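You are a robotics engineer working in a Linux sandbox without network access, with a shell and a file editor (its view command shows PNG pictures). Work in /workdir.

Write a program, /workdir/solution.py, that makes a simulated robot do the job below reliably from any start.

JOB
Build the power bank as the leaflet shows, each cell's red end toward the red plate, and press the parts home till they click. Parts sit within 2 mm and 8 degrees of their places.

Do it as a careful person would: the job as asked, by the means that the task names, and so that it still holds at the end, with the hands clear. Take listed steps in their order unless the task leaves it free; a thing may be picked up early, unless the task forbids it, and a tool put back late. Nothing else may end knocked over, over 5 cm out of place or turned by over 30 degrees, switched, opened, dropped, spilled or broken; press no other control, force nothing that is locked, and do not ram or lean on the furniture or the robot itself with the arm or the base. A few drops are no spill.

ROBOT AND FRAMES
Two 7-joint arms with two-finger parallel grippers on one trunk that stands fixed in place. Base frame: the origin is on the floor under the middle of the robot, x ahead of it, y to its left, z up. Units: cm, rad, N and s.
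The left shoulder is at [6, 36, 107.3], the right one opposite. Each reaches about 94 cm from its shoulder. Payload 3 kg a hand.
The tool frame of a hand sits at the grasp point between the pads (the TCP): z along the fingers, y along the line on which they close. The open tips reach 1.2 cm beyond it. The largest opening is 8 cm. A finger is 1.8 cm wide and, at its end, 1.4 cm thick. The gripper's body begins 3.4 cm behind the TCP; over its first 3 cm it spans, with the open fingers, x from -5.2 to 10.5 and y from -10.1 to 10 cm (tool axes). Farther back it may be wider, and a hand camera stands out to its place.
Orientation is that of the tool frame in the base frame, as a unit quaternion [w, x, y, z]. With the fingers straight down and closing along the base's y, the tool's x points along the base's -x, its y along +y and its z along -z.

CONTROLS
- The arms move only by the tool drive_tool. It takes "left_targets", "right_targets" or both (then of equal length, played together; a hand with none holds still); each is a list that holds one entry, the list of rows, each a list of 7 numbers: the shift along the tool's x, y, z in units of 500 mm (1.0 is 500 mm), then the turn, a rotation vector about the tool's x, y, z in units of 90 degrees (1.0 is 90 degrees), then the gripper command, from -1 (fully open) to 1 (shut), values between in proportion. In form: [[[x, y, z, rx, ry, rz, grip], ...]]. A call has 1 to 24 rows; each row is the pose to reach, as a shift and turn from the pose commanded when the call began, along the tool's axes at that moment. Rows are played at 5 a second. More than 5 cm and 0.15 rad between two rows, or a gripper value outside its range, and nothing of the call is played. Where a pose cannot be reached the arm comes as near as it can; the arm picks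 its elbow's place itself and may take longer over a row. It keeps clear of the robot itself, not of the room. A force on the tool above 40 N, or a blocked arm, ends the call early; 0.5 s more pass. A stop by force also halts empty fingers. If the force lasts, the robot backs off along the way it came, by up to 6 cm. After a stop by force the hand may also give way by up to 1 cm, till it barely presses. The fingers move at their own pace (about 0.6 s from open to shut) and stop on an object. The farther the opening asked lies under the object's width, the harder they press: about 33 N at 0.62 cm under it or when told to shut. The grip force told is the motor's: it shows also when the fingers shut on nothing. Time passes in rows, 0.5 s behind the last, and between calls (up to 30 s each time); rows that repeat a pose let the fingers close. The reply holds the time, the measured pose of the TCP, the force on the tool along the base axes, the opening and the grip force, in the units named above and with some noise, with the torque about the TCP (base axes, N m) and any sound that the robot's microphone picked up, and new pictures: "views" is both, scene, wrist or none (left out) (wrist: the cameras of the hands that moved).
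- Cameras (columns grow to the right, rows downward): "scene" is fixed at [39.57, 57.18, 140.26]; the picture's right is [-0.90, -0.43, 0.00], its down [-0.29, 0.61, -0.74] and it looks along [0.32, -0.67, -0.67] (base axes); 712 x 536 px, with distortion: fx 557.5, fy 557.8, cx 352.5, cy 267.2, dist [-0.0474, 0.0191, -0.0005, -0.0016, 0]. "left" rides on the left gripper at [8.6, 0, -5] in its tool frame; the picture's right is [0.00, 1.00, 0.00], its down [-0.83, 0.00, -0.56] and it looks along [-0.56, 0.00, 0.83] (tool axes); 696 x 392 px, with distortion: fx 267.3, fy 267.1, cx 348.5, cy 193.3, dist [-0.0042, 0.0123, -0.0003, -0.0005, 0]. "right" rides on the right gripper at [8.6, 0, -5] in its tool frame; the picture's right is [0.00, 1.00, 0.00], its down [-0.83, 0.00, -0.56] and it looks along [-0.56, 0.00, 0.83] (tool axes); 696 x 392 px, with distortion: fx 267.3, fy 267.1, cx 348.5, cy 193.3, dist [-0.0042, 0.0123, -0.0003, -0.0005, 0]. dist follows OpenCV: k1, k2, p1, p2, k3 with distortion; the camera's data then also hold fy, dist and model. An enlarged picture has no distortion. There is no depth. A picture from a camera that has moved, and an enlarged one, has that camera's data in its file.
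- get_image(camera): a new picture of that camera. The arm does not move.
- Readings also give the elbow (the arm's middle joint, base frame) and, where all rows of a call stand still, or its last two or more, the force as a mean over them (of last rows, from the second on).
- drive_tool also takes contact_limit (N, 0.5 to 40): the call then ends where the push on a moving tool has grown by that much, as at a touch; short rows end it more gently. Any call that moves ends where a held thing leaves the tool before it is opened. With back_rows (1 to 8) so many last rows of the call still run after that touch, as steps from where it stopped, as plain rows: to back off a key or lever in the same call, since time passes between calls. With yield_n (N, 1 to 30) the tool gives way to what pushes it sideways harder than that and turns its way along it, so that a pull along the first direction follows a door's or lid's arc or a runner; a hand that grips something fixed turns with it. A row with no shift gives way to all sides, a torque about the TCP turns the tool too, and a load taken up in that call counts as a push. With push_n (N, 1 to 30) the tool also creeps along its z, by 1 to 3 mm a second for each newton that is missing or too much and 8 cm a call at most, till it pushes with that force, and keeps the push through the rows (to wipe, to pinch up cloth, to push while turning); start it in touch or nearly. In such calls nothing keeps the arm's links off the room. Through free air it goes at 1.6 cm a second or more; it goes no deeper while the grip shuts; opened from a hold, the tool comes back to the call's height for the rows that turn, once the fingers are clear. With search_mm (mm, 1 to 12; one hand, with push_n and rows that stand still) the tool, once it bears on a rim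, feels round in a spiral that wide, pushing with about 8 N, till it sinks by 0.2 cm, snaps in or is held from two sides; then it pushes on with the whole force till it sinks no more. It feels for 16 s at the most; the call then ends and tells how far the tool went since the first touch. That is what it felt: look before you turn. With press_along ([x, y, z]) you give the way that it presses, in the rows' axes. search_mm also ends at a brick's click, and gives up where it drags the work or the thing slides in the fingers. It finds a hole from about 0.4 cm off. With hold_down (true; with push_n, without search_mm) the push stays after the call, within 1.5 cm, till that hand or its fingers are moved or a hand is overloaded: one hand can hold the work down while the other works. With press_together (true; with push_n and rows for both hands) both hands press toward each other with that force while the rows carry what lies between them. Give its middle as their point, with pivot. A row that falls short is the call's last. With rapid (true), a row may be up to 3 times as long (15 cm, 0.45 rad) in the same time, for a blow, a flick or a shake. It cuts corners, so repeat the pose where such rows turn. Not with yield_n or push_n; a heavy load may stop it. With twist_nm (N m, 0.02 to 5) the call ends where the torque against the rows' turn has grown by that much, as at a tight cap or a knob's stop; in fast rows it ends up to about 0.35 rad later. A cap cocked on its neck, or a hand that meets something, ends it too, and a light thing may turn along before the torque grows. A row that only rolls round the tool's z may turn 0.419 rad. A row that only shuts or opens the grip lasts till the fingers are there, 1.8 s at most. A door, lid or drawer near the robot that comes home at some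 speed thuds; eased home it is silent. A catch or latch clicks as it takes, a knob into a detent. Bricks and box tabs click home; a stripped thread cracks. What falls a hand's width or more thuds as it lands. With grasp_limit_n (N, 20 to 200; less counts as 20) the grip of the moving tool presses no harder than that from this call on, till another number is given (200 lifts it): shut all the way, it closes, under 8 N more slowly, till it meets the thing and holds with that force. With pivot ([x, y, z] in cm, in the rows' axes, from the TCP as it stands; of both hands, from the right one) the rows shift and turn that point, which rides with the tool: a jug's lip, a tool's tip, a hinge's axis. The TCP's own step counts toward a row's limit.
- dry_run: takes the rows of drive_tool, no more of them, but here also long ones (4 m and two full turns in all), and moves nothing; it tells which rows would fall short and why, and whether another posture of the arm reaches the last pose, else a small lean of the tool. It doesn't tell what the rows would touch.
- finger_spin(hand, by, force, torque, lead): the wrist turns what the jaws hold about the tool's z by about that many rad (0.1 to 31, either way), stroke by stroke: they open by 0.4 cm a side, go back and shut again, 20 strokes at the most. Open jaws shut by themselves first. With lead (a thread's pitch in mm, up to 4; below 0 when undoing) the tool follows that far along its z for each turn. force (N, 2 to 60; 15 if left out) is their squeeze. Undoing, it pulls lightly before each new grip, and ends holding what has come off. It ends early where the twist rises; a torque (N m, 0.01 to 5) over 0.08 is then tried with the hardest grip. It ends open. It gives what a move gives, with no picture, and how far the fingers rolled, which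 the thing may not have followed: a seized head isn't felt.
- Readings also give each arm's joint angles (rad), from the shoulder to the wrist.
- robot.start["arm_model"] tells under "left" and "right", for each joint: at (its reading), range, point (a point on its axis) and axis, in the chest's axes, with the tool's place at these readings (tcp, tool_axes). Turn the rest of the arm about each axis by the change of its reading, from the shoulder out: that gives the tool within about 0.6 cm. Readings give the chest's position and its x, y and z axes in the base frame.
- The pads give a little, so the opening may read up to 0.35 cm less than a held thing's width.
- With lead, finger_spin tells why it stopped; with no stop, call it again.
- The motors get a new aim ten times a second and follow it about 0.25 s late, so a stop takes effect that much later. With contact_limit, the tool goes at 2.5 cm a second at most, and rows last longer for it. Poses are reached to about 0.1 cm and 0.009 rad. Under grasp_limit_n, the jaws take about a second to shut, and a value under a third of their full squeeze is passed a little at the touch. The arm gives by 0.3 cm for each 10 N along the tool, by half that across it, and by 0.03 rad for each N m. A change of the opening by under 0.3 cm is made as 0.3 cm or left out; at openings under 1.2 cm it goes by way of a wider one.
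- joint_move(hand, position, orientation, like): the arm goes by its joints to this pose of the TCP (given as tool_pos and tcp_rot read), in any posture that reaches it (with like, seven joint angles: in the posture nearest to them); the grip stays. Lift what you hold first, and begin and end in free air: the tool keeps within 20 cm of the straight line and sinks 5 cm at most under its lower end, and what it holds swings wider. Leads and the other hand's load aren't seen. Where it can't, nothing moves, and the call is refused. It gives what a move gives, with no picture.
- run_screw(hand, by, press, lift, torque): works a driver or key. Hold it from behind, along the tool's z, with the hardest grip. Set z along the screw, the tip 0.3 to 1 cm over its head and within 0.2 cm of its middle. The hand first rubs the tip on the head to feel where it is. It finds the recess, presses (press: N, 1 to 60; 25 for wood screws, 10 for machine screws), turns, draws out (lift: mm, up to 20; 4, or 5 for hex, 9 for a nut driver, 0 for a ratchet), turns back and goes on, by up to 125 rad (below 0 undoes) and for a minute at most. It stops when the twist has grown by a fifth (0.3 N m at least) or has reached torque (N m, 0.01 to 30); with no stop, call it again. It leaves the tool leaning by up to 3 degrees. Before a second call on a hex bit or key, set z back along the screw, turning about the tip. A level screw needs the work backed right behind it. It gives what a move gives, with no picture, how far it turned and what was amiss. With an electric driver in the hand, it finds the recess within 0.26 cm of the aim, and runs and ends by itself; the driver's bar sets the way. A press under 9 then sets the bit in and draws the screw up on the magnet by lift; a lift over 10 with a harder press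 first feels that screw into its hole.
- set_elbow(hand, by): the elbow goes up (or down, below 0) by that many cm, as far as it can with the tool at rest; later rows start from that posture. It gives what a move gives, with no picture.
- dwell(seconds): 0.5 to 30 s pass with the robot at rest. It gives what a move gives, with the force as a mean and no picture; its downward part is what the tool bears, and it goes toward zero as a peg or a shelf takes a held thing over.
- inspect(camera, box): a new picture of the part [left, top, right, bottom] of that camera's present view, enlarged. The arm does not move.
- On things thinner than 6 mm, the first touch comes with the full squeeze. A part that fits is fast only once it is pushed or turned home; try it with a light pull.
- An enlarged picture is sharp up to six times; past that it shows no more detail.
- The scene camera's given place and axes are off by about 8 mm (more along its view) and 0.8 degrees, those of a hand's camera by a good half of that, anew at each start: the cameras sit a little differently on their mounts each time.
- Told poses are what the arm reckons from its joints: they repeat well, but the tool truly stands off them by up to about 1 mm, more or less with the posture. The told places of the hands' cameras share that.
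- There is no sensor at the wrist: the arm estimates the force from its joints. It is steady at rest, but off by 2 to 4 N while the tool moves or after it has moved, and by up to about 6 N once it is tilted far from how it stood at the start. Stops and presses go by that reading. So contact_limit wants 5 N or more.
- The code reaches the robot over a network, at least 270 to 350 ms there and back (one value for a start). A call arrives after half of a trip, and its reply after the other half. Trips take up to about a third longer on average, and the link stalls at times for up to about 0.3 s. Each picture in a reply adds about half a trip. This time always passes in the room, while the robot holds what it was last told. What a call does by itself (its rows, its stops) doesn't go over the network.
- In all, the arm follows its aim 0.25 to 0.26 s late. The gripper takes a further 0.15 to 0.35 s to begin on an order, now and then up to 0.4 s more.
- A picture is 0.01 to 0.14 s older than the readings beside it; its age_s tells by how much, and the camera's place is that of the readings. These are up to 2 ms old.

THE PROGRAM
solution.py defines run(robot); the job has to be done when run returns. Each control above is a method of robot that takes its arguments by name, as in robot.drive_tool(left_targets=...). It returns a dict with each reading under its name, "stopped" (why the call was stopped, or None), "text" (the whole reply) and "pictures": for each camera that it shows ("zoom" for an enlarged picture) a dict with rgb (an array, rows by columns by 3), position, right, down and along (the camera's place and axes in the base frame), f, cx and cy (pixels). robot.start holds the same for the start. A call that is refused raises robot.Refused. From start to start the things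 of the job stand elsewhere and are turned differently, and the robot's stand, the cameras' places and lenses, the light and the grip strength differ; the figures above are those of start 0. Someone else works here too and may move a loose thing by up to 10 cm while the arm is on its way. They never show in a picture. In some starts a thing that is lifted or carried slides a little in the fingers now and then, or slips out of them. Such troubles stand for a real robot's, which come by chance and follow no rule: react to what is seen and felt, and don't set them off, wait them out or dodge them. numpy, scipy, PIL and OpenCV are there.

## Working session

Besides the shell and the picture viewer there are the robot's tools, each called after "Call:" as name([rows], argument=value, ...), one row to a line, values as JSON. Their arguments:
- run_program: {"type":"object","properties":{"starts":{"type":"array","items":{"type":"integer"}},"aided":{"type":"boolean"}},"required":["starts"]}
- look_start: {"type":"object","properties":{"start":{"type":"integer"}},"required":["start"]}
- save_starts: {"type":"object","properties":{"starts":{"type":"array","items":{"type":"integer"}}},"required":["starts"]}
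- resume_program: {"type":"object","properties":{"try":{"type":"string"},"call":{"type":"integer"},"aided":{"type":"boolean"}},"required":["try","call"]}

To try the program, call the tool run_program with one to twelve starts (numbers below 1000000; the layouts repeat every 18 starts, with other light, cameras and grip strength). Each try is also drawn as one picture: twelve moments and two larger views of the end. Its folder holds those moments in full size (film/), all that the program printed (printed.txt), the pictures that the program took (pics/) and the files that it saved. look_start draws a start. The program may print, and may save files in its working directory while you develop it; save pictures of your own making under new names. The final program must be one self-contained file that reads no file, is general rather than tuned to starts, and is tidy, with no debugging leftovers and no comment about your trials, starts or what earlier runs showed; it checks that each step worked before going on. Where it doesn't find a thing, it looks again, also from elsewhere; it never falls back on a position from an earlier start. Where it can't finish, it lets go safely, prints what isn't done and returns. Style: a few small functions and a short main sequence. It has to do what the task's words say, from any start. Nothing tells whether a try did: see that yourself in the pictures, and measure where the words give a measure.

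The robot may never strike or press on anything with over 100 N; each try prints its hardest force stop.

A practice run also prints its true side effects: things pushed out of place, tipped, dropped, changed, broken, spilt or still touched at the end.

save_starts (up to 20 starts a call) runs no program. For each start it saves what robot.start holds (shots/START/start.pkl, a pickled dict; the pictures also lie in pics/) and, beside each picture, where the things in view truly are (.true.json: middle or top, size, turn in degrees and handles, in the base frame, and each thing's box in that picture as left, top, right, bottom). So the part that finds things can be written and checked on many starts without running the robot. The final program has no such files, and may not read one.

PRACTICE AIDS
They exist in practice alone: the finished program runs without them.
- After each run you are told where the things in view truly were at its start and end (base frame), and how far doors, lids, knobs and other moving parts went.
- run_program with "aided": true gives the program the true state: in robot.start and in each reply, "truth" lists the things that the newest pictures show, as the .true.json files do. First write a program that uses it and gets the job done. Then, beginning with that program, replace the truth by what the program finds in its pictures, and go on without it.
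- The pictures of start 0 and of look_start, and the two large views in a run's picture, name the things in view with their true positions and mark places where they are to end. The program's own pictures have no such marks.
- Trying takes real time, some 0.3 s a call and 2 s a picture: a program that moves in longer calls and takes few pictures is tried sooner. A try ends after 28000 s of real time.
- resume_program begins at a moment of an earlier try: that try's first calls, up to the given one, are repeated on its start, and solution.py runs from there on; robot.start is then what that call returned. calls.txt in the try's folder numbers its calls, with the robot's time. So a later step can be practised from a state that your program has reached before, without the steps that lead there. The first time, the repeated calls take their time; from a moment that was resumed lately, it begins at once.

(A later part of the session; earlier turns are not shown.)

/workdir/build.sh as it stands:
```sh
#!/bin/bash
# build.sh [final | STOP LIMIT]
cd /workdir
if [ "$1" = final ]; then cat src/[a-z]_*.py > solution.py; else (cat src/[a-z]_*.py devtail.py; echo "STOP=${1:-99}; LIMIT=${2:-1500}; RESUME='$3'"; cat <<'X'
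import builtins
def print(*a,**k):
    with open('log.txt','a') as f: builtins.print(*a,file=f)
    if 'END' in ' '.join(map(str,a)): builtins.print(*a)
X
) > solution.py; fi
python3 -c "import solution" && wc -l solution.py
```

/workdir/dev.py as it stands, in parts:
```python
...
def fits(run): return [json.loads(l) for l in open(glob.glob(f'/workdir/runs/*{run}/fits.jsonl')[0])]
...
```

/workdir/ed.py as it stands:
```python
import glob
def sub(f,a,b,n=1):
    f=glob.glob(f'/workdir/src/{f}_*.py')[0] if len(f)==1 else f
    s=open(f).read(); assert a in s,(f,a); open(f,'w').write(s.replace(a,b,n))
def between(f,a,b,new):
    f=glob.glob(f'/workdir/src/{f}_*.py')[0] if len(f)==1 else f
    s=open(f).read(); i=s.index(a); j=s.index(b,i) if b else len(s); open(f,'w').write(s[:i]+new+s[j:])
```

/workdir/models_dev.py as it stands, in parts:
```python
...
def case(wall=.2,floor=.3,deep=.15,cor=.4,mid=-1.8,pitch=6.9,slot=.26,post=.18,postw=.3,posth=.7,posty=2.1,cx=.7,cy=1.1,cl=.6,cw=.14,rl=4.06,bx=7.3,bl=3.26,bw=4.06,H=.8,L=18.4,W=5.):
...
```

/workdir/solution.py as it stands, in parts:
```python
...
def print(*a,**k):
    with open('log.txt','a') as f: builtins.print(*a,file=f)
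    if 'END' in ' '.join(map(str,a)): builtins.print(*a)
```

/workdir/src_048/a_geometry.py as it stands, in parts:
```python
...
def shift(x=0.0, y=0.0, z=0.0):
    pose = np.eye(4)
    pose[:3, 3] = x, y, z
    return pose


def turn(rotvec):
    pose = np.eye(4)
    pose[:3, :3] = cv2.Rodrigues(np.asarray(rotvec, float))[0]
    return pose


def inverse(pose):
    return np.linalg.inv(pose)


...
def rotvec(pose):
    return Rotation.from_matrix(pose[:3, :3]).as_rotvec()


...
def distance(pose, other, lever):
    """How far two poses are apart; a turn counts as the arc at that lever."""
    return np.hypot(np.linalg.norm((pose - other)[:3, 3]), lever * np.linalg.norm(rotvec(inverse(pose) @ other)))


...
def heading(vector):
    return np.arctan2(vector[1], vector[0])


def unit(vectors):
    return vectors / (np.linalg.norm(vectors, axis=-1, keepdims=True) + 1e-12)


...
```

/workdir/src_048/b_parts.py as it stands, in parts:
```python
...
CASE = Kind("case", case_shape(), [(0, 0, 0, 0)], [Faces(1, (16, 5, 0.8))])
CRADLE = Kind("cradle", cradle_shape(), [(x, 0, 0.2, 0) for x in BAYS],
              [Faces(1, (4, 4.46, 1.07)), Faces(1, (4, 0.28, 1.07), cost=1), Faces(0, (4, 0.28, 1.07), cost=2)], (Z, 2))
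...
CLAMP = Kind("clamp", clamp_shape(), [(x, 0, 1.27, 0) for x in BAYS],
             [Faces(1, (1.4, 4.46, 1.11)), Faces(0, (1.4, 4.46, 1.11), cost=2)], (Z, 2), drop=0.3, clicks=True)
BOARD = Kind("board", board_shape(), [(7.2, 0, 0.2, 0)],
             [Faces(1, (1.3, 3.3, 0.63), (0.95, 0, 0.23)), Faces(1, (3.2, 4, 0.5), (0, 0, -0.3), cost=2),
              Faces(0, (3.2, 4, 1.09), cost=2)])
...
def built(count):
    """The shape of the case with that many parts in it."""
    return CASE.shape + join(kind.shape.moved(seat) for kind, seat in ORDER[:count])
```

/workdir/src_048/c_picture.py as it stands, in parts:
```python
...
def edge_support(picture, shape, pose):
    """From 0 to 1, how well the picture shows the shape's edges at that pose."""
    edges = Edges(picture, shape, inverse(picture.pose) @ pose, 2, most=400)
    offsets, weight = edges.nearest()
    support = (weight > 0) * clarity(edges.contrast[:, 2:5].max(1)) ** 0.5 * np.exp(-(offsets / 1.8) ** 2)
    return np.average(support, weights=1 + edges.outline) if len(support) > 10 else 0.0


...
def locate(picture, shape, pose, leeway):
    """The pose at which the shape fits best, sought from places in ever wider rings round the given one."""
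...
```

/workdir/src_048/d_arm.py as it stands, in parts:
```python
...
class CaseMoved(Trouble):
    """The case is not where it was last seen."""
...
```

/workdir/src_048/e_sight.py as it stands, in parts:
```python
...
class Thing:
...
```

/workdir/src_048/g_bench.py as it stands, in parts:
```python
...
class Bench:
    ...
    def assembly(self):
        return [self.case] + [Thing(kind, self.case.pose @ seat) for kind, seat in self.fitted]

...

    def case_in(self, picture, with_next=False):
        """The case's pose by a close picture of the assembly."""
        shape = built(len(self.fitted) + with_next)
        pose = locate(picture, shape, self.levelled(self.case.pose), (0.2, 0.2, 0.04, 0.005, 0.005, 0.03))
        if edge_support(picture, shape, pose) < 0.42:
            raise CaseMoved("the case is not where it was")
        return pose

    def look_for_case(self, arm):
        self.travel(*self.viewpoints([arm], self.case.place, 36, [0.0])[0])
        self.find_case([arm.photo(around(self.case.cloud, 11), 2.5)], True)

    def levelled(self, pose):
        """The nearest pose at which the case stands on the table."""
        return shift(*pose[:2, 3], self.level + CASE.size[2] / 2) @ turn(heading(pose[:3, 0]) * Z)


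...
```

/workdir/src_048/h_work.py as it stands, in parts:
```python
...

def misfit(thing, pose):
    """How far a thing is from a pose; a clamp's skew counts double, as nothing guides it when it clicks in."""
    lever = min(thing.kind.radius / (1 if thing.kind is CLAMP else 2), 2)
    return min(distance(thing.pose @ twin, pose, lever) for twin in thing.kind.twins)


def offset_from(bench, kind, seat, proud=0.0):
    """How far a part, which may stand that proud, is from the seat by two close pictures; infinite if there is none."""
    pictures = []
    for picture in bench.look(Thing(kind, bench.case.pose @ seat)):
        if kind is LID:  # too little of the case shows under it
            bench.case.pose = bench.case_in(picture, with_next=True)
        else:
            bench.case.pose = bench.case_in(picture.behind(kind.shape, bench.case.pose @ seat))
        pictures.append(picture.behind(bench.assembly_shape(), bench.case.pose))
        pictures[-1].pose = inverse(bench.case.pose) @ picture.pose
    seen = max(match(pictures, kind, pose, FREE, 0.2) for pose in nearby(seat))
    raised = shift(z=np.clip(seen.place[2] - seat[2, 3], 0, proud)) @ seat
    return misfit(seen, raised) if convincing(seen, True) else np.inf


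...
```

```bash
cd /workdir && python3 - <<'E'
from ed import *
between('g','    def case_in(','    def look_for_case','''    def case_in(self, picture, with_next=False):
        """The case's pose by a close picture of the assembly."""
        shape, pose = built(len(self.fitted) + with_next), self.levelled(self.case.pose)
        for _ in range(2):
            pose = locate(picture, shape, untilted(pose), (0.2, 0.2, 0.1, 0.005, 0.005, 0.03))
        if edge_support(picture, shape, pose) < 0.42:
            raise CaseMoved("the case is not where it was")
        return pose

''')
sub('g','''        return shift(*pose[:2, 3], self.level + CASE.size[2] / 2) @ turn(heading(pose[:3, 0]) * Z)''','''        return shift(z=self.level + CASE.size[2] / 2 - pose[2, 3]) @ untilted(pose)''')
sub('a','''def unit(vectors):''','''def untilted(pose):
    return shift(*pose[:3, 3]) @ turn(heading(pose[:3, 0]) * Z)


def unit(vectors):''')
between('h','def misfit(','def offset_from','''def misfit(thing, pose):
    """How far a thing is from a pose; a turn counts more where a slight one means that the part rides on a rim."""
    lever = {CRADLE: 5.5, BOARD: 5.5, CLAMP: 2}.get(thing.kind, min(thing.kind.radius / 2, 2))
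    return min(distance(thing.pose @ twin, pose, lever) for twin in thing.kind.twins)


''')
E
cat > t_mis.py <<'E'
from dev import *
rows=[]
for d in sorted(glob.glob('runs/0*_start*')):
    if int(d[5:8])<28 or not os.path.exists(d+'/p001.png'): continue
    for f in fits(d[6:]):
        if f['tag']=='seated' and f['kind'] in('cradle','board'):
            k=CRADLE if f['kind']=='cradle' else BOARD
            A,B=np.array(f['before']),np.array(f['pose']); o=inverse(A)@B
            rows.append((misfit(Thing(k,B),A),f"{d[6:8]}/{d[14:]}:{f['pics'][0]} {f['kind']} s={f['score']:.2f} {o[:3,3].round(2)} {np.degrees(rotvec(o)).round(1)}"))
rows.sort(reverse=True); print(len(rows),np.percentile([r[0] for r in rows],[50,75,90]))
for r in rows[:22]: print(round(r[0],2),r[1])
E
./build.sh 99 4500 && python3 t_mis.py
```

```text
1778 solution.py
129 [0.07  0.091 0.116]
0.32 29/138:101 board s=0.73 [0.12 0.   0.01] [ 0.3 -3.  -0.6]
0.28 48/183:27 cradle s=0.88 [ 0.13 -0.01  0.01] [ 0.2 -2.6 -0.1]
0.27 48/189:27 cradle s=0.88 [ 0.17 -0.02  0.01] [ 0.1 -2.  -0.7]
0.25 48/182:27 cradle s=0.89 [-0.13  0.    0.01] [-0.   2.2  0.4]
0.23 30/145:34 cradle s=0.83 [ 0.09 -0.02  0.02] [ 0.2 -2.2 -0.6]
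0.23 28/135:20 cradle s=0.90 [0.09 0.02 0.03] [ 0.2 -2.2 -0.1]
0.23 45/173:20 cradle s=0.89 [ 0.08  0.01 -0.02] [ 0.4 -2.1 -0.1]
0.14 28/128:20 cradle s=0.86 [ 0.03 -0.02 -0.13] [-0.5  0.1 -0.2]
0.13 48/183:20 cradle s=0.86 [ 0.03  0.05 -0.11] [ 0.4 -0.3 -0.1]
0.13 45/171:27 cradle s=0.80 [ 0.02 -0.06  0.11] [-0.3 -0.  -0. ]
0.12 45/175:30 cradle s=0.86 [ 0.04  0.02 -0.1 ] [0.4 0.4 0.1]
0.12 29/136:20 cradle s=0.88 [-0.03 -0.05 -0.08] [-0.3  0.6 -0.2]
0.12 30/146:27 cradle s=0.84 [-0.03  0.02 -0.08] [-0.5  0.7 -0. ]
0.12 30/146:20 cradle s=0.86 [ 0.02 -0.01 -0.1 ] [-0.5  0.  -0.1]
0.11 29/141:20 cradle s=0.79 [ 0.03 -0.04  0.09] [-0.5  0.   0.1]
0.11 29/138:27 cradle s=0.82 [-0.03  0.03 -0.1 ] [ 0.3 -0.2 -0.1]
0.11 48/186:20 cradle s=0.86 [ 0.02  0.05 -0.09] [0.2 0.  0.1]
0.11 29/140:23 cradle s=0.87 [ 0.02  0.04 -0.09] [ 0.4 -0.   0.1]
0.11 48/184:34 cradle s=0.86 [ 0.02  0.03 -0.09] [ 0.4  0.3 -0.1]
0.11 37/165:20 cradle s=0.83 [ 0.02  0.04 -0.09] [0.3 0.2 0.1]
0.11 48/182:20 cradle s=0.88 [ 0.02 -0.03 -0.09] [-0.2 -0.5  0.1]
0.11 28/129:20 cradle s=0.87 [ 0.01  0.03 -0.09] [ 0.4 -0.1 -0.1]
```

```bash
cd /workdir && grep PART runs/048_start189/log.txt | head -4; ls runs/048_start189/*.pkl | head -30 | tr '\n' ' '
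```

```text
[91|154] PART cradle 0 call 62
[187|233] PART cradle 1 call 96
[263|300] PART minus plate 2 call 130
[340|372] PART minus plate 3 call 164
```

```bash
cd /workdir && ./build.sh 3 1500 /workdir/runs/048_start189/b96.pkl && sed -n 128,132p runs/048_start189/calls.txt
```

```text
1778 solution.py
128 258.9 s inspect
129 263.4 s drive_tool
130 263.7 s inspect
131 268.2 s drive_tool
132 268.5 s inspect
```

Call:
resume_program(try="048_start189", call=130)

```text
start 189: the program ran to its end; ended at 592 s after 137 calls; force stops 0; side effects: none; picture: runs/049_start189/film.png
truly, at the start (base frame, cm): power bank case middle [60.4, -14.7, 75.2], turned -95.0 degrees; minus plate middle [71.8, 10.2, 76.1], turned -95.0 degrees; plus plate middle [71.4, 6.0, 76.1], turned -95.0 degrees; minus plate middle [71.1, 1.8, 76.1], turned -95.0 degrees; cell cradle middle [53.6, -4.6, 75.3], turned 128.0 degrees; lithium cell middle [70.8, 17.8, 75.7], turned -63.0 degrees; lithium cell middle [55.5, 22.4, 75.7], turned 64.0 degrees; cell cradle middle [72.0, -18.1, 75.3], turned 90.0 degrees; lithium cell middle [80.5, 12.6, 75.7], turned 63.0 degrees; lithium cell middle [61.2, 16.0, 75.9], turned 106.0 degrees; control board middle [56.8, -31.3, 76.4], turned -92.0 degrees; cell clamp middle [69.4, -6.0, 75.3], turned -11.0 degrees; cell clamp middle [51.8, -13.2, 75.3], turned -110.0 degrees; charge meter middle [69.9, -12.7, 75.4], turned 86.0 degrees; switch block middle [73.9, -10.8, 75.3], turned 135.0 degrees; power bank lid middle [46.5, -27.0, 75.7], turned -109.0 degrees
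truly, at the end (base frame, cm): power bank case middle [60.7, -14.6, 75.2], turned -95.0 degrees; minus plate middle [71.8, 10.2, 76.1], turned -95.0 degrees; plus plate middle [71.4, 6.0, 76.1], turned -95.0 degrees; minus plate middle [61.4, -6.0, 75.9], turned -95.0 degrees; cell cradle middle [60.6, -16.2, 75.5], turned 85.0 degrees; lithium cell middle [70.8, 17.8, 75.7], turned -63.0 degrees; lithium cell middle [55.5, 22.4, 75.7], turned 64.0 degrees; cell cradle middle [61.1, -9.4, 75.5], turned 85.0 degrees; lithium cell middle [80.5, 12.6, 75.7], turned 63.0 degrees; lithium cell middle [61.2, 16.0, 75.9], turned 106.0 degrees; control board middle [56.8, -31.3, 76.4], turned -92.0 degrees; cell clamp middle [69.4, -6.0, 75.3], turned -11.0 degrees; cell clamp middle [51.8, -13.2, 75.3], turned -110.0 degrees; charge meter middle [69.9, -12.7, 75.4], turned 86.0 degrees; switch block middle [73.9, -10.8, 75.3], turned 135.0 degrees; meter window middle [69.6, -30.8, 76.0], turned -92.0 degrees
[592|350] END fitted 3 MB 427
```

```bash
cd /workdir && cut -c1-220 runs/049_start189/log.txt | grep -v SURVEY | head -70
```

```text
[0|2] PART cradle 1 call 98
[272|17]   examine(0.95) up=[-0.  0.  1.] cradle p[22, 23] s=0.14 dw=[1.41 2.22 2.15] r=[  -0.2   -0.2 -132.7] 
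[293|38]   examine(0.31) up=[-0.02 -0.37  0.93] cradle p[24, 25] s=0.25 dw=[-0.22 -1.84  0.71] r=[-22.1   0.9  -0.3] 
Trying again: no cradle was found
[327|104] PART cradle 1 call 130
[367|132]   examine(0.78) up=[-0.03 -0.    1.  ] cradle p[30, 31] s=0.79 dw=[-0.04 -0.08  0.27] r=[ 0.3  1.7 -0.2] 
[375|137]   feel press_home #136 from [-0.03  0.    1.51] end [ 0.   -0.04  0.01] r=[-0.2  0.   0.2] F=[ 3.   1.4 -0.6] gap=0.0
[378|139]   feel press_home #137 from [ 0.   -0.04  1.21] end [-0.02  0.05  0.72] r=[-0.2  0.   0.2] F=[1.2 0.3 0.3] gap=0.0
[387|150]   press #142 F=[7.8, 18.8, 22.6, 24.2, 0.8] moved [ 0.02 -0.07 -0.02]
[396|158]   track case p[32] s=0.81 dw=[ 0.1  -0.05 -0.11] r=[-0.  -0.   0.1] 
[396|159]   track case p[33] s=0.82 dw=[-0.04  0.04 -0.01] r=[ 0.1 -0.   0. ] 
[396|159]   seated cradle p[32, 33] s=0.83 dw=[-0.04 -0.16  0.04] r=[ 0.1 -1.7 -0.6] 
[396|159]   OFFSET 0.24 p[33]
[406|169]   examine(0.79) up=[-0.03 -0.    1.  ] cradle p[34, 35] s=0.79 dw=[ 0.02 -0.02 -0.  ] r=[-0.  0.  0.] 
[414|174]   feel press_home #153 from [-0.01  0.03  1.52] end [ 0.   -0.05  0.03] r=[-0.2  0.3  0. ] F=[ 1.7 -0.2  1.7] gap=0.0
[417|176]   feel press_home #154 from [ 0.   -0.05  1.23] end [ 0.04 -0.02  0.82] r=[0.4 0.1 0. ] F=[2.9 0.6 2.4] gap=0.0
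[426|185]   press #159 F=[9.9, 20.6, 22.2, 24.5, 2.9] moved [-0.03  0.02 -0.01]
[436|194]   track case p[36] s=0.82 dw=[ 0.   -0.04  0.02] r=[-0.1  0.  -0. ] 
[436|194]   track case p[37] s=0.83 dw=[-0.02  0.05 -0.07] r=[ 0.1 -0.  -0. ] 
[436|195]   seated cradle p[36, 37] s=0.83 dw=[-0.03 -0.15  0.04] r=[ 0.1 -1.8 -0.5] 
[436|195]   OFFSET 0.23 p[37]
[445|203]   examine(0.79) up=[-0.03 -0.    1.  ] cradle p[38, 39] s=0.78 dw=[-0.    0.05  0.01] r=[ 0.1 -0.   0. ] 
[445|204]   plan cradle at [ 60.4  -16.48  75.56] right cost=3.3 w=0.28 g=[-0.    0.    1.09] pitch=[2. 0.] drop=0.0 goal=[ 60.41 -16.33  75.49] up=1.00 (0.5s)
[451|209]   pick cradle p[40] s=0.74 dw=[-0.01  0.    0.01] r=[ 0.1  0.2 -0.2] 
[457|212]   feel <genexpr> #172 from [-0.02  0.04  1.82] end [0.04 0.02 0.03] r=[0.1 0.1 0. ] F=[ 2.4 -1.2 -1.4] gap=0.86
[465|222]   held cradle p[41] s=0.81 dw=[ 0.04 -0.01  0.01] r=[-0.   0.4  0. ] 
[465|222]   track case p[41] s=0.81 dw=[ 0.04 -0.01  0.07] r=[-0.  0. -0.] 
[470|228]   held cradle p[42] s=0.81 dw=[-0.03  0.05 -0.01] r=[-0.   0.3  0. ] 
[470|229]   track case p[42] s=0.80 dw=[-0.04 -0.   -0.03] r=[0. 0. 0.] 
[480|239]   feel lower #183 from [-0.03 -0.02  0.81] end [0.01 0.03 0.05] r=[-0.  -0.  -0.1] F=[2.7 2.  2.4] gap=0.21
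[491|246]   feel press_home #188 from [-0.04 -0.01  1.49] end [0.01 0.09 0.03] r=[ 0.   0.2 -0. ] F=[ 0.8 -0.8 -0.4] gap=0.0
[494|248]   feel press_home #189 from [0.01 0.09 1.23] end [0.04 0.03 0.7 ] r=[-0.1  0.1 -0. ] F=[1.  0.  0.6] gap=0.0
[502|258]   press #194 F=[8.4, 18.2, 22.8, 24.4, 1.3] moved [-0.01  0.02 -0.01]
[512|266]   track case p[43] s=0.83 dw=[ 0.01 -0.04  0.  ] r=[-0. -0.  0.] 
[512|267]   track case p[44] s=0.82 dw=[-0.03  0.05 -0.02] r=[ 0.1 -0.   0. ] 
[512|267]   seated cradle p[43, 44] s=0.83 dw=[ 0.03 -0.03  0.02] r=[0.  0.6 0.1] 
[512|267] PART minus plate 2 call 199
[522|277]   examine(0.80) up=[0. 0. 1.] minus plate p[45, 46] s=0.76 dw=[ 0.16  0.03 -0.13] r=[ 0.3 -0.3  0.3] 
[522|277]   plan minus plate at [71.06  1.82 76.14] right cost=3.2 w=0.24 g=[-0.    0.21  1.56] pitch=[-7. -8.] drop=0.0 goal=[61.31 -6.09 75.95] up=1.00 (0.6s)
[532|284]   pick minus plate p[47] s=0.80 dw=[-0.    0.06  0.  ] r=[ 0.1 -0.  -0.1] 
[538|287]   feel <genexpr> #208 from [ 0.01 -0.02  1.84] end [ 0.02 -0.   -0.07] r=[-0.5 -0.  -0.1] F=[2.8 1.2 1.5] gap=0.76
[546|298]   held minus plate p[48] s=0.79 dw=[0.01 0.02 0.  ] r=[ 0.  -0.4 -0.4] 
[546|299]   track case p[48] s=0.82 dw=[0.04 0.03 0.01] r=[-0.1 -0.   0. ] 
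[552|307]   held minus plate p[49] s=0.79 dw=[ 0.02 -0.01  0.  ] r=[ 0.2 -0.3  0. ] 
[552|308]   track case p[49] s=0.78 dw=[ 0.02 -0.   -0.04] r=[-0.  0. -0.] 
[558|316]   feel lower #217 from [ 0.02 -0.03  0.86] end [-0.05  0.04  0.03] r=[-0.2 -0.   0.1] F=[-1.8  0.9  1. ] gap=0.15
[571|325]   feel press_home #222 from [ 0.01 -0.01  1.54] end [-0.03  0.06 -0.02] r=[ 0.   0.3 -0.2] F=[2.2 0.  2.4] gap=0.0
[574|327]   feel press_home #223 from [-0.03  0.06  1.18] end [0.03 0.03 0.74] r=[-0.1 -0.1  0.1] F=[2.8 0.3 3.2] gap=0.0
[582|339]   press #228 F=[11.3, 18.3, 22.5, 24.0, 2.5] moved [-0.05 -0.01 -0.01]
[592|348]   track case p[50] s=0.77 dw=[ 0.11  0.06 -0.01] r=[0.  0.1 0.3] 
[592|349]   track case p[51] s=0.79 dw=[-0.05  0.05 -0.02] r=[ 0.   0.  -0.1] 
[592|350]   seated minus plate p[50, 51] s=0.86 dw=[-0.02  0.    0.01] r=[-0.4 -0.3  0.4] 
[592|350] PART minus plate 3 call 233
[592|350] dev stop
[592|350] END fitted 3 MB 427
```

```bash
cd /workdir && ./build.sh final && awk 'length>120' solution.py; python3 -m pyflakes solution.py 2>/dev/null; cp -r src src_050; cp solution.py final_050.py; cat src/f_plan.py
```

```text
1645 solution.py


# ---------------------------------------------------------------- planning a grasp

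PLAY = 0.6  # how much wider than a part the fingers open
DEPTHS = (0.24, 0.3, 0.4, 0.5, 0.65, 0.8, 1.0, 1.2, 1.4)  # of a grip; a shallower one may squeeze the part out
BODY = [(-2.0, 2.0, 0, 10.6, -6, -3.15, 0.3), (-3.6, 3.6, 0, 10.8, -12, -4.3, 1.2), (-7, 7, 0, 7, -26, -11, 0.3),
        (-5.55, 0, 0, 2.2, -8.7, -3.95, 0.3), (6.9, 9.4, 0, 2.2, -8.7, -4.45, 0.3), (0, 11.3, 0, 2.2, -9, -6.1, 1.0)]


@dataclass
class Move:
    """How an arm takes a thing (grasp: the tool's pose in the thing's frame) and how far above its goal it lets go."""
    cost: float
    arm: Arm
    thing: Thing
    grasp: np.ndarray
    width: float
    goal: np.ndarray
    drop: float
    certainty: float = 0.0  # how well the grasp has been seen


def hand_gaps(points, width):
    """How far points in the tool's frame are from the hand while it opens from that width."""
    x, y, z, side = points[..., 0], abs(points[..., 1]), points[..., 2], (width + PLAY) / 2
    fingers = [(-0.88, 0.88, width / 2, side + 1.44, -4, 1.2, 0.4), (-1, 1, width / 2, side + 2, -4, -0.6, 0),
               (-1.1, 1.1, width / 2, side + 2.6, -4, -1.4, 0)]
    gaps = np.inf
    for x0, x1, y0, y1, z0, z1, rounding in fingers + BODY:
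        dx, dy, dz = (np.maximum(abs(v - (low + high) / 2) - (high - low) / 2 + inset, 0)
                      for v, low, high, inset in ((x, x0, x1, rounding), (y, y0, y1, 0), (z, z0, z1, rounding)))
        gaps = np.minimum(gaps, np.maximum(np.sqrt(dx * dx + dz * dz) - rounding, 0) ** 2 + dy * dy)
    return np.sqrt(gaps)


def clearances(tool, offsets, width, obstacles):
    """The hand's gap to the obstacles (up to 0.3) when it is shifted by each of these offsets along its own axes."""
    points = apply(inverse(tool), obstacles).astype(np.float32)
    middle = (offsets.max(0) + offsets.min(0)) / 2
    points = points[hand_gaps(points - middle, width) < 0.3 + np.linalg.norm(offsets - middle, axis=1).max()]
    gaps = np.full(len(offsets), 0.3)
    for part in (points[::29], points[::5], points):
        free = gaps > 0.04
        gaps[free] = hand_gaps(part - offsets[free, None].astype(np.float32), width).min(1, initial=0.3)
    return gaps


def tightness(gaps):
    return np.where(gaps > 0.04, 0.3 / np.maximum(gaps, 0.04) - 1, np.inf)


def awkwardness(arm, tools):
    """The cost of working at each of these poses just above the table."""
    pitch, sideways, down = tools[..., 2, :3].T
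    steep = (-0.62 < pitch) & (pitch < 0.76) & (abs(sideways) < 0.35) & (down < 0)
    return np.where(steep, arm.strain(tools) + 3 * pitch ** 2 + 0.5 * abs(pitch) + 10 * abs(sideways), np.inf)


def approaches(kind):
    """Every way to point the tool at a pair of the kind's faces, as (faces, the tool's turn against them, its pose)."""
    found = {}
    for faces, twin, flip, lean in itertools.product(kind.faces, kind.twins, (0, PI), np.arange(48) * PI / 24):
        way = turn(PI / 2 * (Z, 0 * Z, X)[faces.axis]) @ DOWN @ turn(flip * Z) @ turn(lean * Y)
        pose = twin @ shift(*faces.middle) @ way
        found.setdefault((faces.size, *np.round(pose, 3).ravel()), (faces, way, pose))
    return list(found.values())


def holds(faces, way):
    """Offsets of the tool from the middle of the faces, and how poor the hold is at each."""
    ticks = [spread(length, 0.05) if axis != faces.axis else [0.0] for axis, length in enumerate(faces.size)]
    points = np.stack(np.meshgrid(*ticks), -1).reshape(-1, 3) @ way[:3, :3]
    top = points[abs(points[:, 0]) < 0.5, 2].min() - 0.025
    sideways, depths = np.reshape(np.meshgrid((0, -0.3, 0.3, -0.7, 0.7, -1.2, 1.2, -1.9, 1.9), DEPTHS), (2, -1))
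    offsets = np.outer(sideways, X) + np.outer(top + depths - 1.2, Z)
    x, _, z = (points - offsets[:, None]).T
    touched = (np.hypot(np.maximum(abs(x) - 0.48, 0), np.maximum(z - 0.8, 0)) < 0.4) & (z > -0.5)
    count = touched.sum(0) + 1e-9
    lever = abs(points[:, 0] @ touched / count + faces.middle @ way[:3, 0])
    return offsets, np.where(count > 24, 400 / count + 0.1 / depths ** 2 + 2 * lever + abs(sideways), np.inf)


def plan_move(arms, thing, goals, obstacles, most_drop):
    """The cheapest move that brings the thing to one of the goals, given as (cost, pose), or None."""
    ways, goal_costs, goals = approaches(thing.kind), *map(np.array, zip(*goals))
    drops, options, picks, best = np.linspace(0, most_drop, 1 + round(most_drop / 0.1)), [], {}, None
    for arm in arms:
        costs = awkwardness(arm, thing.pose @ np.array([pose for _, _, pose in ways]))
        costs += 0.02 * distance(arm.pose(), thing.pose, 0)
        for number in np.flatnonzero(costs < np.inf):
            total = costs[number] + ways[number][0].cost + goal_costs + awkwardness(arm, goals @ ways[number][2])
            pitches = np.round(goals[:, 2] @ ways[number][2][:, 0], 1)
            for pitch in np.unique(pitches[total < np.inf]):
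                easiest = [k for k in np.argsort(np.where(pitches == pitch, total, np.inf))[:4] if pitches[k] == pitch]
                options += [(total[k], arm, number, goals[k]) for k in easiest if total[k] < np.inf]
    for cost, arm, number, goal in sorted(options, key=lambda option: option[0])[:1500]:
        faces, way, pose = ways[number]
        width, limit = faces.size[faces.axis], (best.cost - 0.2 if best else np.inf) - cost
        if limit < 0.4:
            break
        if number not in picks:
            offsets, poorness = holds(faces, way)
            own = thing.cloud[abs(apply(inverse(pose), thing.kind.cloud)[:, 1]) > width / 2 + 0.05]
            gaps = clearances(thing.pose @ pose, offsets, width, np.vstack([obstacles, own]))
            picks[number] = offsets, poorness + tightness(gaps)
        offsets, costs = (each[picks[number][1] < limit] for each in picks[number])
        if len(offsets):
            lifted = offsets[:, None] + drops[:, None] * (goal @ pose)[2, :3]
            gaps = clearances(goal @ pose, lifted.reshape(-1, 3), width, obstacles).reshape(len(offsets), -1)
            costs = costs[:, None] + 4 * drops + tightness(gaps)
            k, m = divmod(costs.argmin(), len(drops))
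            if costs[k, m] < limit:
                best = Move(cost + costs[k, m], arm, thing, pose @ shift(*offsets[k]), width, goal, drops[m])
    return best


def seatings(kind, pose):
    """Goals for putting a part into its seat; a plate may enter its slot with a little lean."""
    leans = [(0, 0)]
    if kind in (MINUS, PLUS):
        leans += [(cost, k * steps * PI / 24) for k in SIGNS for cost, steps in ((8, 1), (18, 2))]
    return [(cost, pose @ twin @ shift(z=-0.6) @ turn(lean * Y) @ shift(z=0.6))
            for twin in kind.twins for cost, lean in leans]


def set_downs(kind, spots):
    """Goals for laying a part on free spots: upright, or so nearly that it tips upright, else top to the robot."""
    leans = [(0, turn(0 * X))] + [(cost, turn(k * steps * PI / 24 * axis)) for axis in (X, Y, Z) for k in SIGNS
                                  for cost, steps in ((1, 2), (2.5, 3), (7, 4))]
    goals, steady = [], [rest for rest in kind.rests if rest[2, 3] < 2 * min(kind.size)]
    for rest, twin, (cost, lean) in itertools.product(steady, kind.twins[:4], leans):
        pose = rest @ twin @ lean
        pose[2, 3] = abs(pose[2, :3]) @ kind.size / 2
        goals += [(cost + 20 * (1 - rest[2, 2]) + 3 * rest[0, 2], shift(*spot) @ pose) for spot in spots]
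    return goals
```

Call:
run_program(starts=[190,191,192,193,194,195,196,197])

```text
start 190: the program ran to its end; ended at 2234 s after 896 calls; force stops 0; side effects: none; picture: runs/050_start190/film.png
truly, at the start (base frame, cm): power bank case middle [53.3, 9.2, 74.5], turned 177.0 degrees; minus plate middle [62.7, 25.0, 75.4], turned -88.0 degrees; plus plate middle [62.8, 20.8, 75.4], turned -88.0 degrees; minus plate middle [62.9, 16.6, 75.4], turned -88.0 degrees; cell cradle middle [61.4, -5.0, 74.6], turned 120.0 degrees; lithium cell middle [47.4, -1.3, 75.0], turned -86.0 degrees; lithium cell middle [45.8, 26.7, 75.4], turned 109.0 degrees; cell cradle middle [53.3, -3.4, 74.6], turned -28.0 degrees; lithium cell middle [71.5, 28.4, 75.0], turned -93.0 degrees; lithium cell middle [37.4, 28.7, 75.2], turned 108.0 degrees; control board middle [52.5, -16.0, 75.7], turned -88.0 degrees; cell clamp middle [68.9, 8.3, 74.7], turned -102.0 degrees; cell clamp middle [61.3, 34.9, 74.7], turned -37.0 degrees; charge meter middle [55.5, 2.5, 74.7], turned -169.0 degrees; switch block middle [68.9, 11.9, 74.6], turned 70.0 degrees; power bank lid middle [41.6, -14.8, 75.0], turned 91.0 degrees
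truly, at the end (base frame, cm): power bank case middle [53.7, 9.6, 74.5], turned 176.0 degrees; minus plate middle [48.7, 9.9, 75.2], turned 176.0 degrees; plus plate middle [55.5, 9.5, 75.2], turned 176.0 degrees; minus plate middle [62.4, 9.0, 75.2], turned 176.0 degrees; cell cradle middle [52.1, 9.7, 74.8], turned 176.0 degrees; lithium cell middle [58.8, 8.2, 75.3], turned 176.0 degrees; lithium cell middle [59.0, 10.3, 75.3], turned 177.0 degrees; cell cradle middle [58.9, 9.2, 74.8], turned 176.0 degrees; lithium cell middle [52.2, 10.8, 75.4], turned -4.0 degrees; lithium cell middle [52.0, 8.7, 75.4], turned -4.0 degrees; cell clamp middle [52.1, 9.7, 75.9], turned 174.0 degrees; cell clamp middle [59.0, 9.2, 75.9], turned -4.0 degrees; charge meter middle [47.2, 9.4, 75.6], turned 177.0 degrees; switch block middle [47.3, 11.3, 75.6], turned -4.0 degrees; power bank lid middle [53.7, 9.6, 75.8], turned 176.0 degrees; meter window middle [47.2, 9.3, 76.8], turned -3.0 degrees
Trying again: the left arm was stopped: stopped in row 5 (left hand): the held thing left the tool; the commanded pose is now the measured one
Trying again: no button was found
The power bank is built.

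start 191: the program ran to its end; ended at 2101 s after 824 calls; force stops 0; side effects: none; picture: runs/050_start191/film.png
truly, at the start (base frame, cm): power bank case middle [69.1, -1.4, 73.8], turned -85.0 degrees; minus plate middle [74.8, 24.0, 74.8], turned -86.0 degrees; plus plate middle [75.1, 19.9, 74.8], turned -86.0 degrees; minus plate middle [75.4, 15.7, 74.8], turned -86.0 degrees; cell cradle middle [72.9, 36.1, 73.9], turned -49.0 degrees; lithium cell middle [60.5, 16.9, 74.7], turned 64.0 degrees; lithium cell middle [51.9, -1.3, 74.3], turned 132.0 degrees; cell cradle middle [60.6, -3.4, 73.9], turned -153.0 degrees; lithium cell middle [57.4, 26.3, 74.6], turned 49.0 degrees; lithium cell middle [85.4, 25.6, 74.3], turned 13.0 degrees; control board middle [66.7, -18.0, 75.1], turned -89.0 degrees; cell clamp middle [78.9, 2.5, 74.0], turned -173.0 degrees; cell clamp middle [60.0, 4.5, 74.0], turned -86.0 degrees; charge meter middle [61.7, -10.2, 74.1], turned 167.0 degrees; switch block middle [79.8, -24.5, 74.3], turned 43.0 degrees; power bank lid middle [54.8, -18.9, 74.3], turned -87.0 degrees
truly, at the end (base frame, cm): power bank case middle [69.0, -1.3, 73.8], turned -85.0 degrees; minus plate middle [68.2, 7.4, 74.6], turned -85.0 degrees; plus plate middle [68.8, 0.5, 74.6], turned -85.0 degrees; minus plate middle [69.4, -6.3, 74.6], turned -86.0 degrees; cell cradle middle [68.5, 3.9, 74.1], turned -85.0 degrees; lithium cell middle [70.2, -2.8, 74.7], turned 96.0 degrees; lithium cell middle [67.5, 3.9, 74.7], turned -85.0 degrees; cell cradle middle [69.1, -2.9, 74.1], turned -85.0 degrees; lithium cell middle [69.6, 4.1, 74.7], turned -85.0 degrees; lithium cell middle [68.0, -2.9, 74.7], turned 94.0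 degrees; control board middle [69.6, -8.5, 74.2], turned -85.0 degrees; cell clamp middle [69.1, -2.9, 75.2], turned 96.0 degrees; cell clamp middle [68.5, 3.9, 75.2], turned -85.0 degrees; charge meter middle [70.1, -7.7, 74.9], turned 94.0 degrees; switch block middle [68.2, -7.9, 74.9], turned 94.0 degrees; power bank lid middle [69.0, -1.3, 75.1], turned -85.0 degrees
Trying again: the minus plate has slipped
Trying again: no minus plate was found
The power bank is built.

start 192: the program ran to its end; ended at 1765 s after 699 calls; force stops 0; side effects: none; picture: runs/050_start192/film.png
truly, at the start (base frame, cm): power bank case middle [63.7, -2.9, 75.2], turned -90.0 degrees; minus plate middle [73.0, 19.9, 76.1], turned -90.0 degrees; plus plate middle [73.0, 15.7, 76.1], turned -90.0 degrees; minus plate middle [73.0, 11.5, 76.1], turned -90.0 degrees; cell cradle middle [54.5, 3.1, 75.3], turned 125.0 degrees; lithium cell middle [48.5, 18.2, 76.1], turned -135.0 degrees; lithium cell middle [59.6, 16.2, 76.1], turned -58.0 degrees; cell cradle middle [48.9, -4.5, 75.3], turned -16.0 degrees; lithium cell middle [64.1, 30.5, 75.7], turned 31.0 degrees; lithium cell middle [60.4, 23.7, 75.9], turned 40.0 degrees; control board middle [61.6, -24.1, 76.4], turned -99.0 degrees; cell clamp middle [73.0, -2.3, 75.4], turned 174.0 degrees; cell clamp middle [58.0, -16.0, 75.4], turned -133.0 degrees; charge meter middle [58.9, 9.6, 75.8], turned -127.0 degrees; switch block middle [65.6, -15.3, 75.3], turned -43.0 degrees; power bank lid middle [48.2, -18.8, 75.7], turned -92.0 degrees
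truly, at the end (base frame, cm): power bank case middle [63.8, -3.2, 75.2], turned -90.0 degrees; minus plate middle [63.9, -8.2, 75.9], turned -90.0 degrees; plus plate middle [63.8, -1.4, 75.9], turned -90.0 degrees; minus plate middle [63.8, 5.5, 75.9], turned -90.0 degrees; cell cradle middle [63.8, -4.8, 75.5], turned 90.0 degrees; lithium cell middle [62.8, 2.1, 76.0], turned -90.0 degrees; lithium cell middle [64.9, -4.9, 76.1], turned 90.0 degrees; cell cradle middle [63.8, 2.1, 75.5], turned -90.0 degrees; lithium cell middle [62.7, -4.8, 76.1], turned 90.0 degrees; lithium cell middle [64.9, 2.1, 76.0], turned -90.0 degrees; control board middle [63.9, -10.4, 75.5], turned -90.0 degrees; cell clamp middle [63.8, -4.8, 76.6], turned -90.0 degrees; cell clamp middle [63.8, 2.1, 76.6], turned -92.0 degrees; charge meter middle [64.5, -9.7, 76.3], turned 90.0 degrees; switch block middle [62.6, -9.7, 76.3], turned 90.0 degrees; power bank lid middle [63.8, -3.2, 76.5], turned -89.0 degrees
The power bank is built.

start 193: the program ran to its end; ended at 1771 s after 697 calls; force stops 0; side effects: none; picture: runs/050_start193/film.png
truly, at the start (base frame, cm): power bank case middle [67.5, 3.5, 73.8], turned -92.0 degrees; minus plate middle [76.6, 27.0, 74.7], turned -92.0 degrees; plus plate middle [76.4, 22.8, 74.7], turned -92.0 degrees; minus plate middle [76.2, 18.6, 74.7], turned -92.0 degrees; cell cradle middle [79.6, -1.5, 73.9], turned 123.0 degrees; lithium cell middle [74.4, 12.1, 74.3], turned 7.0 degrees; lithium cell middle [63.5, 37.4, 74.3], turned 13.0 degrees; cell cradle middle [59.6, -3.4, 73.9], turned -126.0 degrees; lithium cell middle [71.8, 39.8, 74.3], turned 78.0 degrees; lithium cell middle [73.4, 31.0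, 74.3], turned -175.0 degrees; control board middle [62.2, -13.2, 75.0], turned -99.0 degrees; cell clamp middle [84.7, 15.3, 73.9], turned 98.0 degrees; cell clamp middle [79.6, 6.5, 73.9], turned 81.0 degrees; charge meter middle [73.1, -3.7, 74.0], turned 55.0 degrees; switch block middle [67.7, 7.7, 74.1], turned 164.0 degrees; power bank lid middle [50.8, -6.4, 74.3], turned -94.0 degrees
truly, at the end (base frame, cm): power bank case middle [68.1, 3.7, 73.8], turned -92.0 degrees; minus plate middle [67.8, -1.4, 74.5], turned -92.0 degrees; plus plate middle [68.1, 5.4, 74.5], turned -92.0 degrees; minus plate middle [68.4, 12.3, 74.5], turned -92.0 degrees; cell cradle middle [68.0, 2.0, 74.1], turned 88.0 degrees; lithium cell middle [67.1, 8.9, 74.7], turned -92.0 degrees; lithium cell middle [69.4, 8.9, 74.6], turned -92.0 degrees; cell cradle middle [68.3, 8.9, 74.1], turned -92.0 degrees; lithium cell middle [66.9, 2.0, 74.6], turned 88.0 degrees; lithium cell middle [69.0, 1.9, 74.6], turned 88.0 degrees; control board middle [67.8, -3.5, 74.1], turned -92.0 degrees; cell clamp middle [68.3, 8.9, 75.2], turned 88.0 degrees; cell clamp middle [68.0, 2.0, 75.2], turned 88.0 degrees; charge meter middle [68.4, -2.9, 74.9], turned 86.0 degrees; switch block middle [66.5, -2.8, 74.9], turned 88.0 degrees; power bank lid middle [68.1, 3.7, 75.1], turned -92.0 degrees
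The power bank is built.

start 194: the program ran to its end; ended at 1711 s after 696 calls; force stops 1, the hardest at 40 N; side effects: none; picture: runs/050_start194/film.png
truly, at the start (base frame, cm): power bank case middle [64.8, 9.9, 75.0], turned -84.0 degrees; minus plate middle [70.2, 34.3, 76.0], turned -84.0 degrees; plus plate middle [70.7, 30.2, 76.0], turned -84.0 degrees; minus plate middle [71.1, 26.0, 76.0], turned -84.0 degrees; cell cradle middle [72.1, 19.5, 75.2], turned -87.0 degrees; lithium cell middle [45.2, 35.3, 75.8], turned 146.0 degrees; lithium cell middle [57.2, 7.9, 75.6], turned -4.0 degrees; cell cradle middle [47.8, 11.6, 75.2], turned 102.0 degrees; lithium cell middle [77.8, 12.5, 75.6], turned 35.0 degrees; lithium cell middle [54.1, 17.2, 75.6], turned -55.0 degrees; control board middle [60.9, -7.4, 76.3], turned -85.0 degrees; cell clamp middle [55.6, 42.2, 75.2], turned -31.0 degrees; cell clamp middle [58.7, -0.7, 75.2], turned -77.0 degrees; charge meter middle [56.9, 3.0, 75.3], turned 5.0 degrees; switch block middle [63.4, 7.9, 75.3], turned -174.0 degrees; power bank lid middle [50.8, -6.7, 75.6], turned -74.0 degrees
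truly, at the end (base frame, cm): power bank case middle [65.4, 10.2, 75.0], turned -86.0 degrees; minus plate middle [65.7, 5.1, 75.8], turned -86.0 degrees; plus plate middle [65.3, 12.0, 75.8], turned -86.0 degrees; minus plate middle [64.9, 18.8, 75.8], turned -86.0 degrees; cell cradle middle [65.1, 15.4, 75.4], turned -87.0 degrees; lithium cell middle [66.6, 8.7, 75.9], turned 93.0 degrees; lithium cell middle [66.2, 15.5, 75.9], turned -87.0 degrees; cell cradle middle [65.5, 8.5, 75.4], turned 94.0 degrees; lithium cell middle [64.0, 15.4, 75.9], turned -86.0 degrees; lithium cell middle [64.4, 8.4, 75.9], turned 94.0 degrees; control board middle [65.9, 3.0, 75.4], turned -86.0 degrees; cell clamp middle [65.1, 15.4, 76.5], turned -86.0 degrees; cell clamp middle [65.5, 8.5, 76.5], turned -86.0 degrees; charge meter middle [66.4, 3.7, 76.1], turned 92.0 degrees; switch block middle [64.5, 3.6, 76.1], turned -177.0 degrees; power bank lid middle [65.4, 10.2, 76.4], turned -87.0 degrees
The power bank is built.

start 195: the program ran to its end; ended at 2017 s after 795 calls; force stops 0; side effects: none; picture: runs/050_start195/film.png
truly, at the start (base frame, cm): power bank case middle [67.3, 0.5, 75.4], turned -93.0 degrees; minus plate middle [76.6, 23.7, 76.3], turned -93.0 degrees; plus plate middle [76.3, 19.5, 76.3], turned -93.0 degrees; minus plate middle [76.1, 15.3, 76.3], turned -93.0 degrees; cell cradle middle [81.5, 1.1, 75.5], turned -43.0 degrees; lithium cell middle [65.5, 33.5, 75.9], turned 28.0 degrees; lithium cell middle [55.2, 15.8, 76.3], turned 111.0 degrees; cell cradle middle [57.9, 4.9, 75.5], turned 133.0 degrees; lithium cell middle [53.0, 25.7, 76.3], turned -47.0 degrees; lithium cell middle [50.3, 7.5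, 75.9], turned 41.0 degrees; control board middle [66.6, -17.0, 76.6], turned -84.0 degrees; cell clamp middle [74.6, 6.8, 75.5], turned -119.0 degrees; cell clamp middle [74.4, -6.5, 75.5], turned 173.0 degrees; charge meter middle [69.6, 14.5, 76.0], turned -111.0 degrees; switch block middle [55.9, 8.2, 75.5], turned 178.0 degrees; power bank lid middle [52.7, -10.4, 75.9], turned -102.0 degrees
truly, at the end (base frame, cm): power bank case middle [67.5, 0.5, 75.4], turned -93.0 degrees; minus plate middle [67.1, -4.6, 76.1], turned -93.0 degrees; plus plate middle [67.5, 2.3, 76.1], turned -94.0 degrees; minus plate middle [68.0, 9.1, 76.1], turned -94.0 degrees; cell cradle middle [67.4, -1.2, 75.7], turned -93.0 degrees; lithium cell middle [66.7, 5.7, 76.2], turned -93.0 degrees; lithium cell middle [66.3, -1.1, 76.2], turned 87.0 degrees; cell cradle middle [67.8, 5.7, 75.7], turned 87.0 degrees; control board middle [67.0, -6.7, 75.7], turned -94.0 degrees; cell clamp middle [67.4, -1.2, 76.8], turned -94.0 degrees; cell clamp middle [67.8, 5.7, 76.8], turned -95.0 degrees; charge meter middle [67.6, -6.1, 76.4], turned -94.0 degrees; switch block middle [65.7, -6.0, 76.4], turned 176.0 degrees; power bank lid middle [67.5, 0.5, 76.7], turned -94.0 degrees; meter window middle [67.7, -6.1, 77.7], turned -93.0 degrees; button cap middle [65.5, -5.9, 77.7], turned -42.0 degrees
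Trying again: the cell is not in the hand
Trying again: the right arm was stopped: stopped in row 8 (right hand): the held thing left the tool; the commanded pose is now the measured one
The power bank is built.

start 196: the simulator could not run this start; take another

start 197: the program ran to its end; ended at 1274 s after 585 calls; force stops 0; side effects: none; picture: runs/050_start197/film.png
truly, at the start (base frame, cm): power bank case middle [68.5, 0.3, 73.8], turned -79.0 degrees; minus plate middle [76.5, 23.6, 74.7], turned -83.0 degrees; plus plate middle [77.0, 19.4, 74.7], turned -83.0 degrees; minus plate middle [77.5, 15.3, 74.7], turned -83.0 degrees; cell cradle middle [59.3, 3.1, 73.9], turned -84.0 degrees; lithium cell middle [49.5, 5.1, 74.3], turned 37.0 degrees; lithium cell middle [66.5, 35.3, 74.3], turned 76.0 degrees; cell cradle middle [79.3, 8.1, 73.9], turned 148.0 degrees; lithium cell middle [57.1, 29.5, 74.3], turned -48.0 degrees; lithium cell middle [85.2, 30.1, 74.3], turned 142.0 degrees; control board middle [70.0, -17.9, 75.0], turned -86.0 degrees; cell clamp middle [80.3, -2.1, 74.0], turned 14.0 degrees; cell clamp middle [75.8, -6.4, 74.0], turned 7.0 degrees; charge meter middle [54.4, -0.3, 74.0], turned 102.0 degrees; switch block middle [68.6, 5.5, 74.1], turned -8.0 degrees; power bank lid middle [55.5, -14.4, 74.3], turned -93.0 degrees
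truly, at the end (base frame, cm): power bank case middle [68.7, 0.1, 73.8], turned -79.0 degrees; minus plate middle [69.7, -4.8, 74.5], turned -79.0 degrees; plus plate middle [68.4, 1.9, 74.5], turned -79.0 degrees; minus plate middle [67.0, 8.6, 74.5], turned -79.0 degrees; cell cradle middle [67.7, 5.2, 74.1], turned -79.0 degrees; lithium cell middle [68.7, 5.4, 74.7], turned -78.0 degrees; lithium cell middle [68.0, -1.7, 74.7], turned 101.0 degrees; cell cradle middle [69.1, -1.5, 74.1], turned 101.0 degrees; lithium cell middle [66.6, 5.0, 74.7], turned -79.0 degrees; lithium cell middle [91.3, 20.1, 74.3], turned 85.0 degrees; control board middle [70.0, -17.9, 75.0], turned -86.0 degrees; cell clamp middle [80.3, -2.1, 74.0], turned 14.0 degrees; cell clamp middle [75.8, -6.4, 74.0], turned 7.0 degrees; charge meter middle [54.4, -0.3, 74.0], turned 102.0 degrees; switch block middle [49.9, 27.7, 74.2], turned -65.0 degrees; power bank lid middle [55.5, -14.4, 74.3], turned -93.0 degrees
Trying again: the left arm was stopped: stopped in row 10 (left hand): the held thing left the tool; the commanded pose is now the measured one
Trying again: there is no room to take the cell
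Trying again: no cell was found
Trying again: there is no room to take the cell
Trying again: there is no room to take the cell
Trying again: no cell was found
Trying again: no cell was found
Trying again: there is no room to take the cell
Not done; still to be fitted: 1 x cell, 2 x clamp, 1 x board, 1 x switch, 1 x meter, 1 x lid, 1 x button, 1 x window.
```

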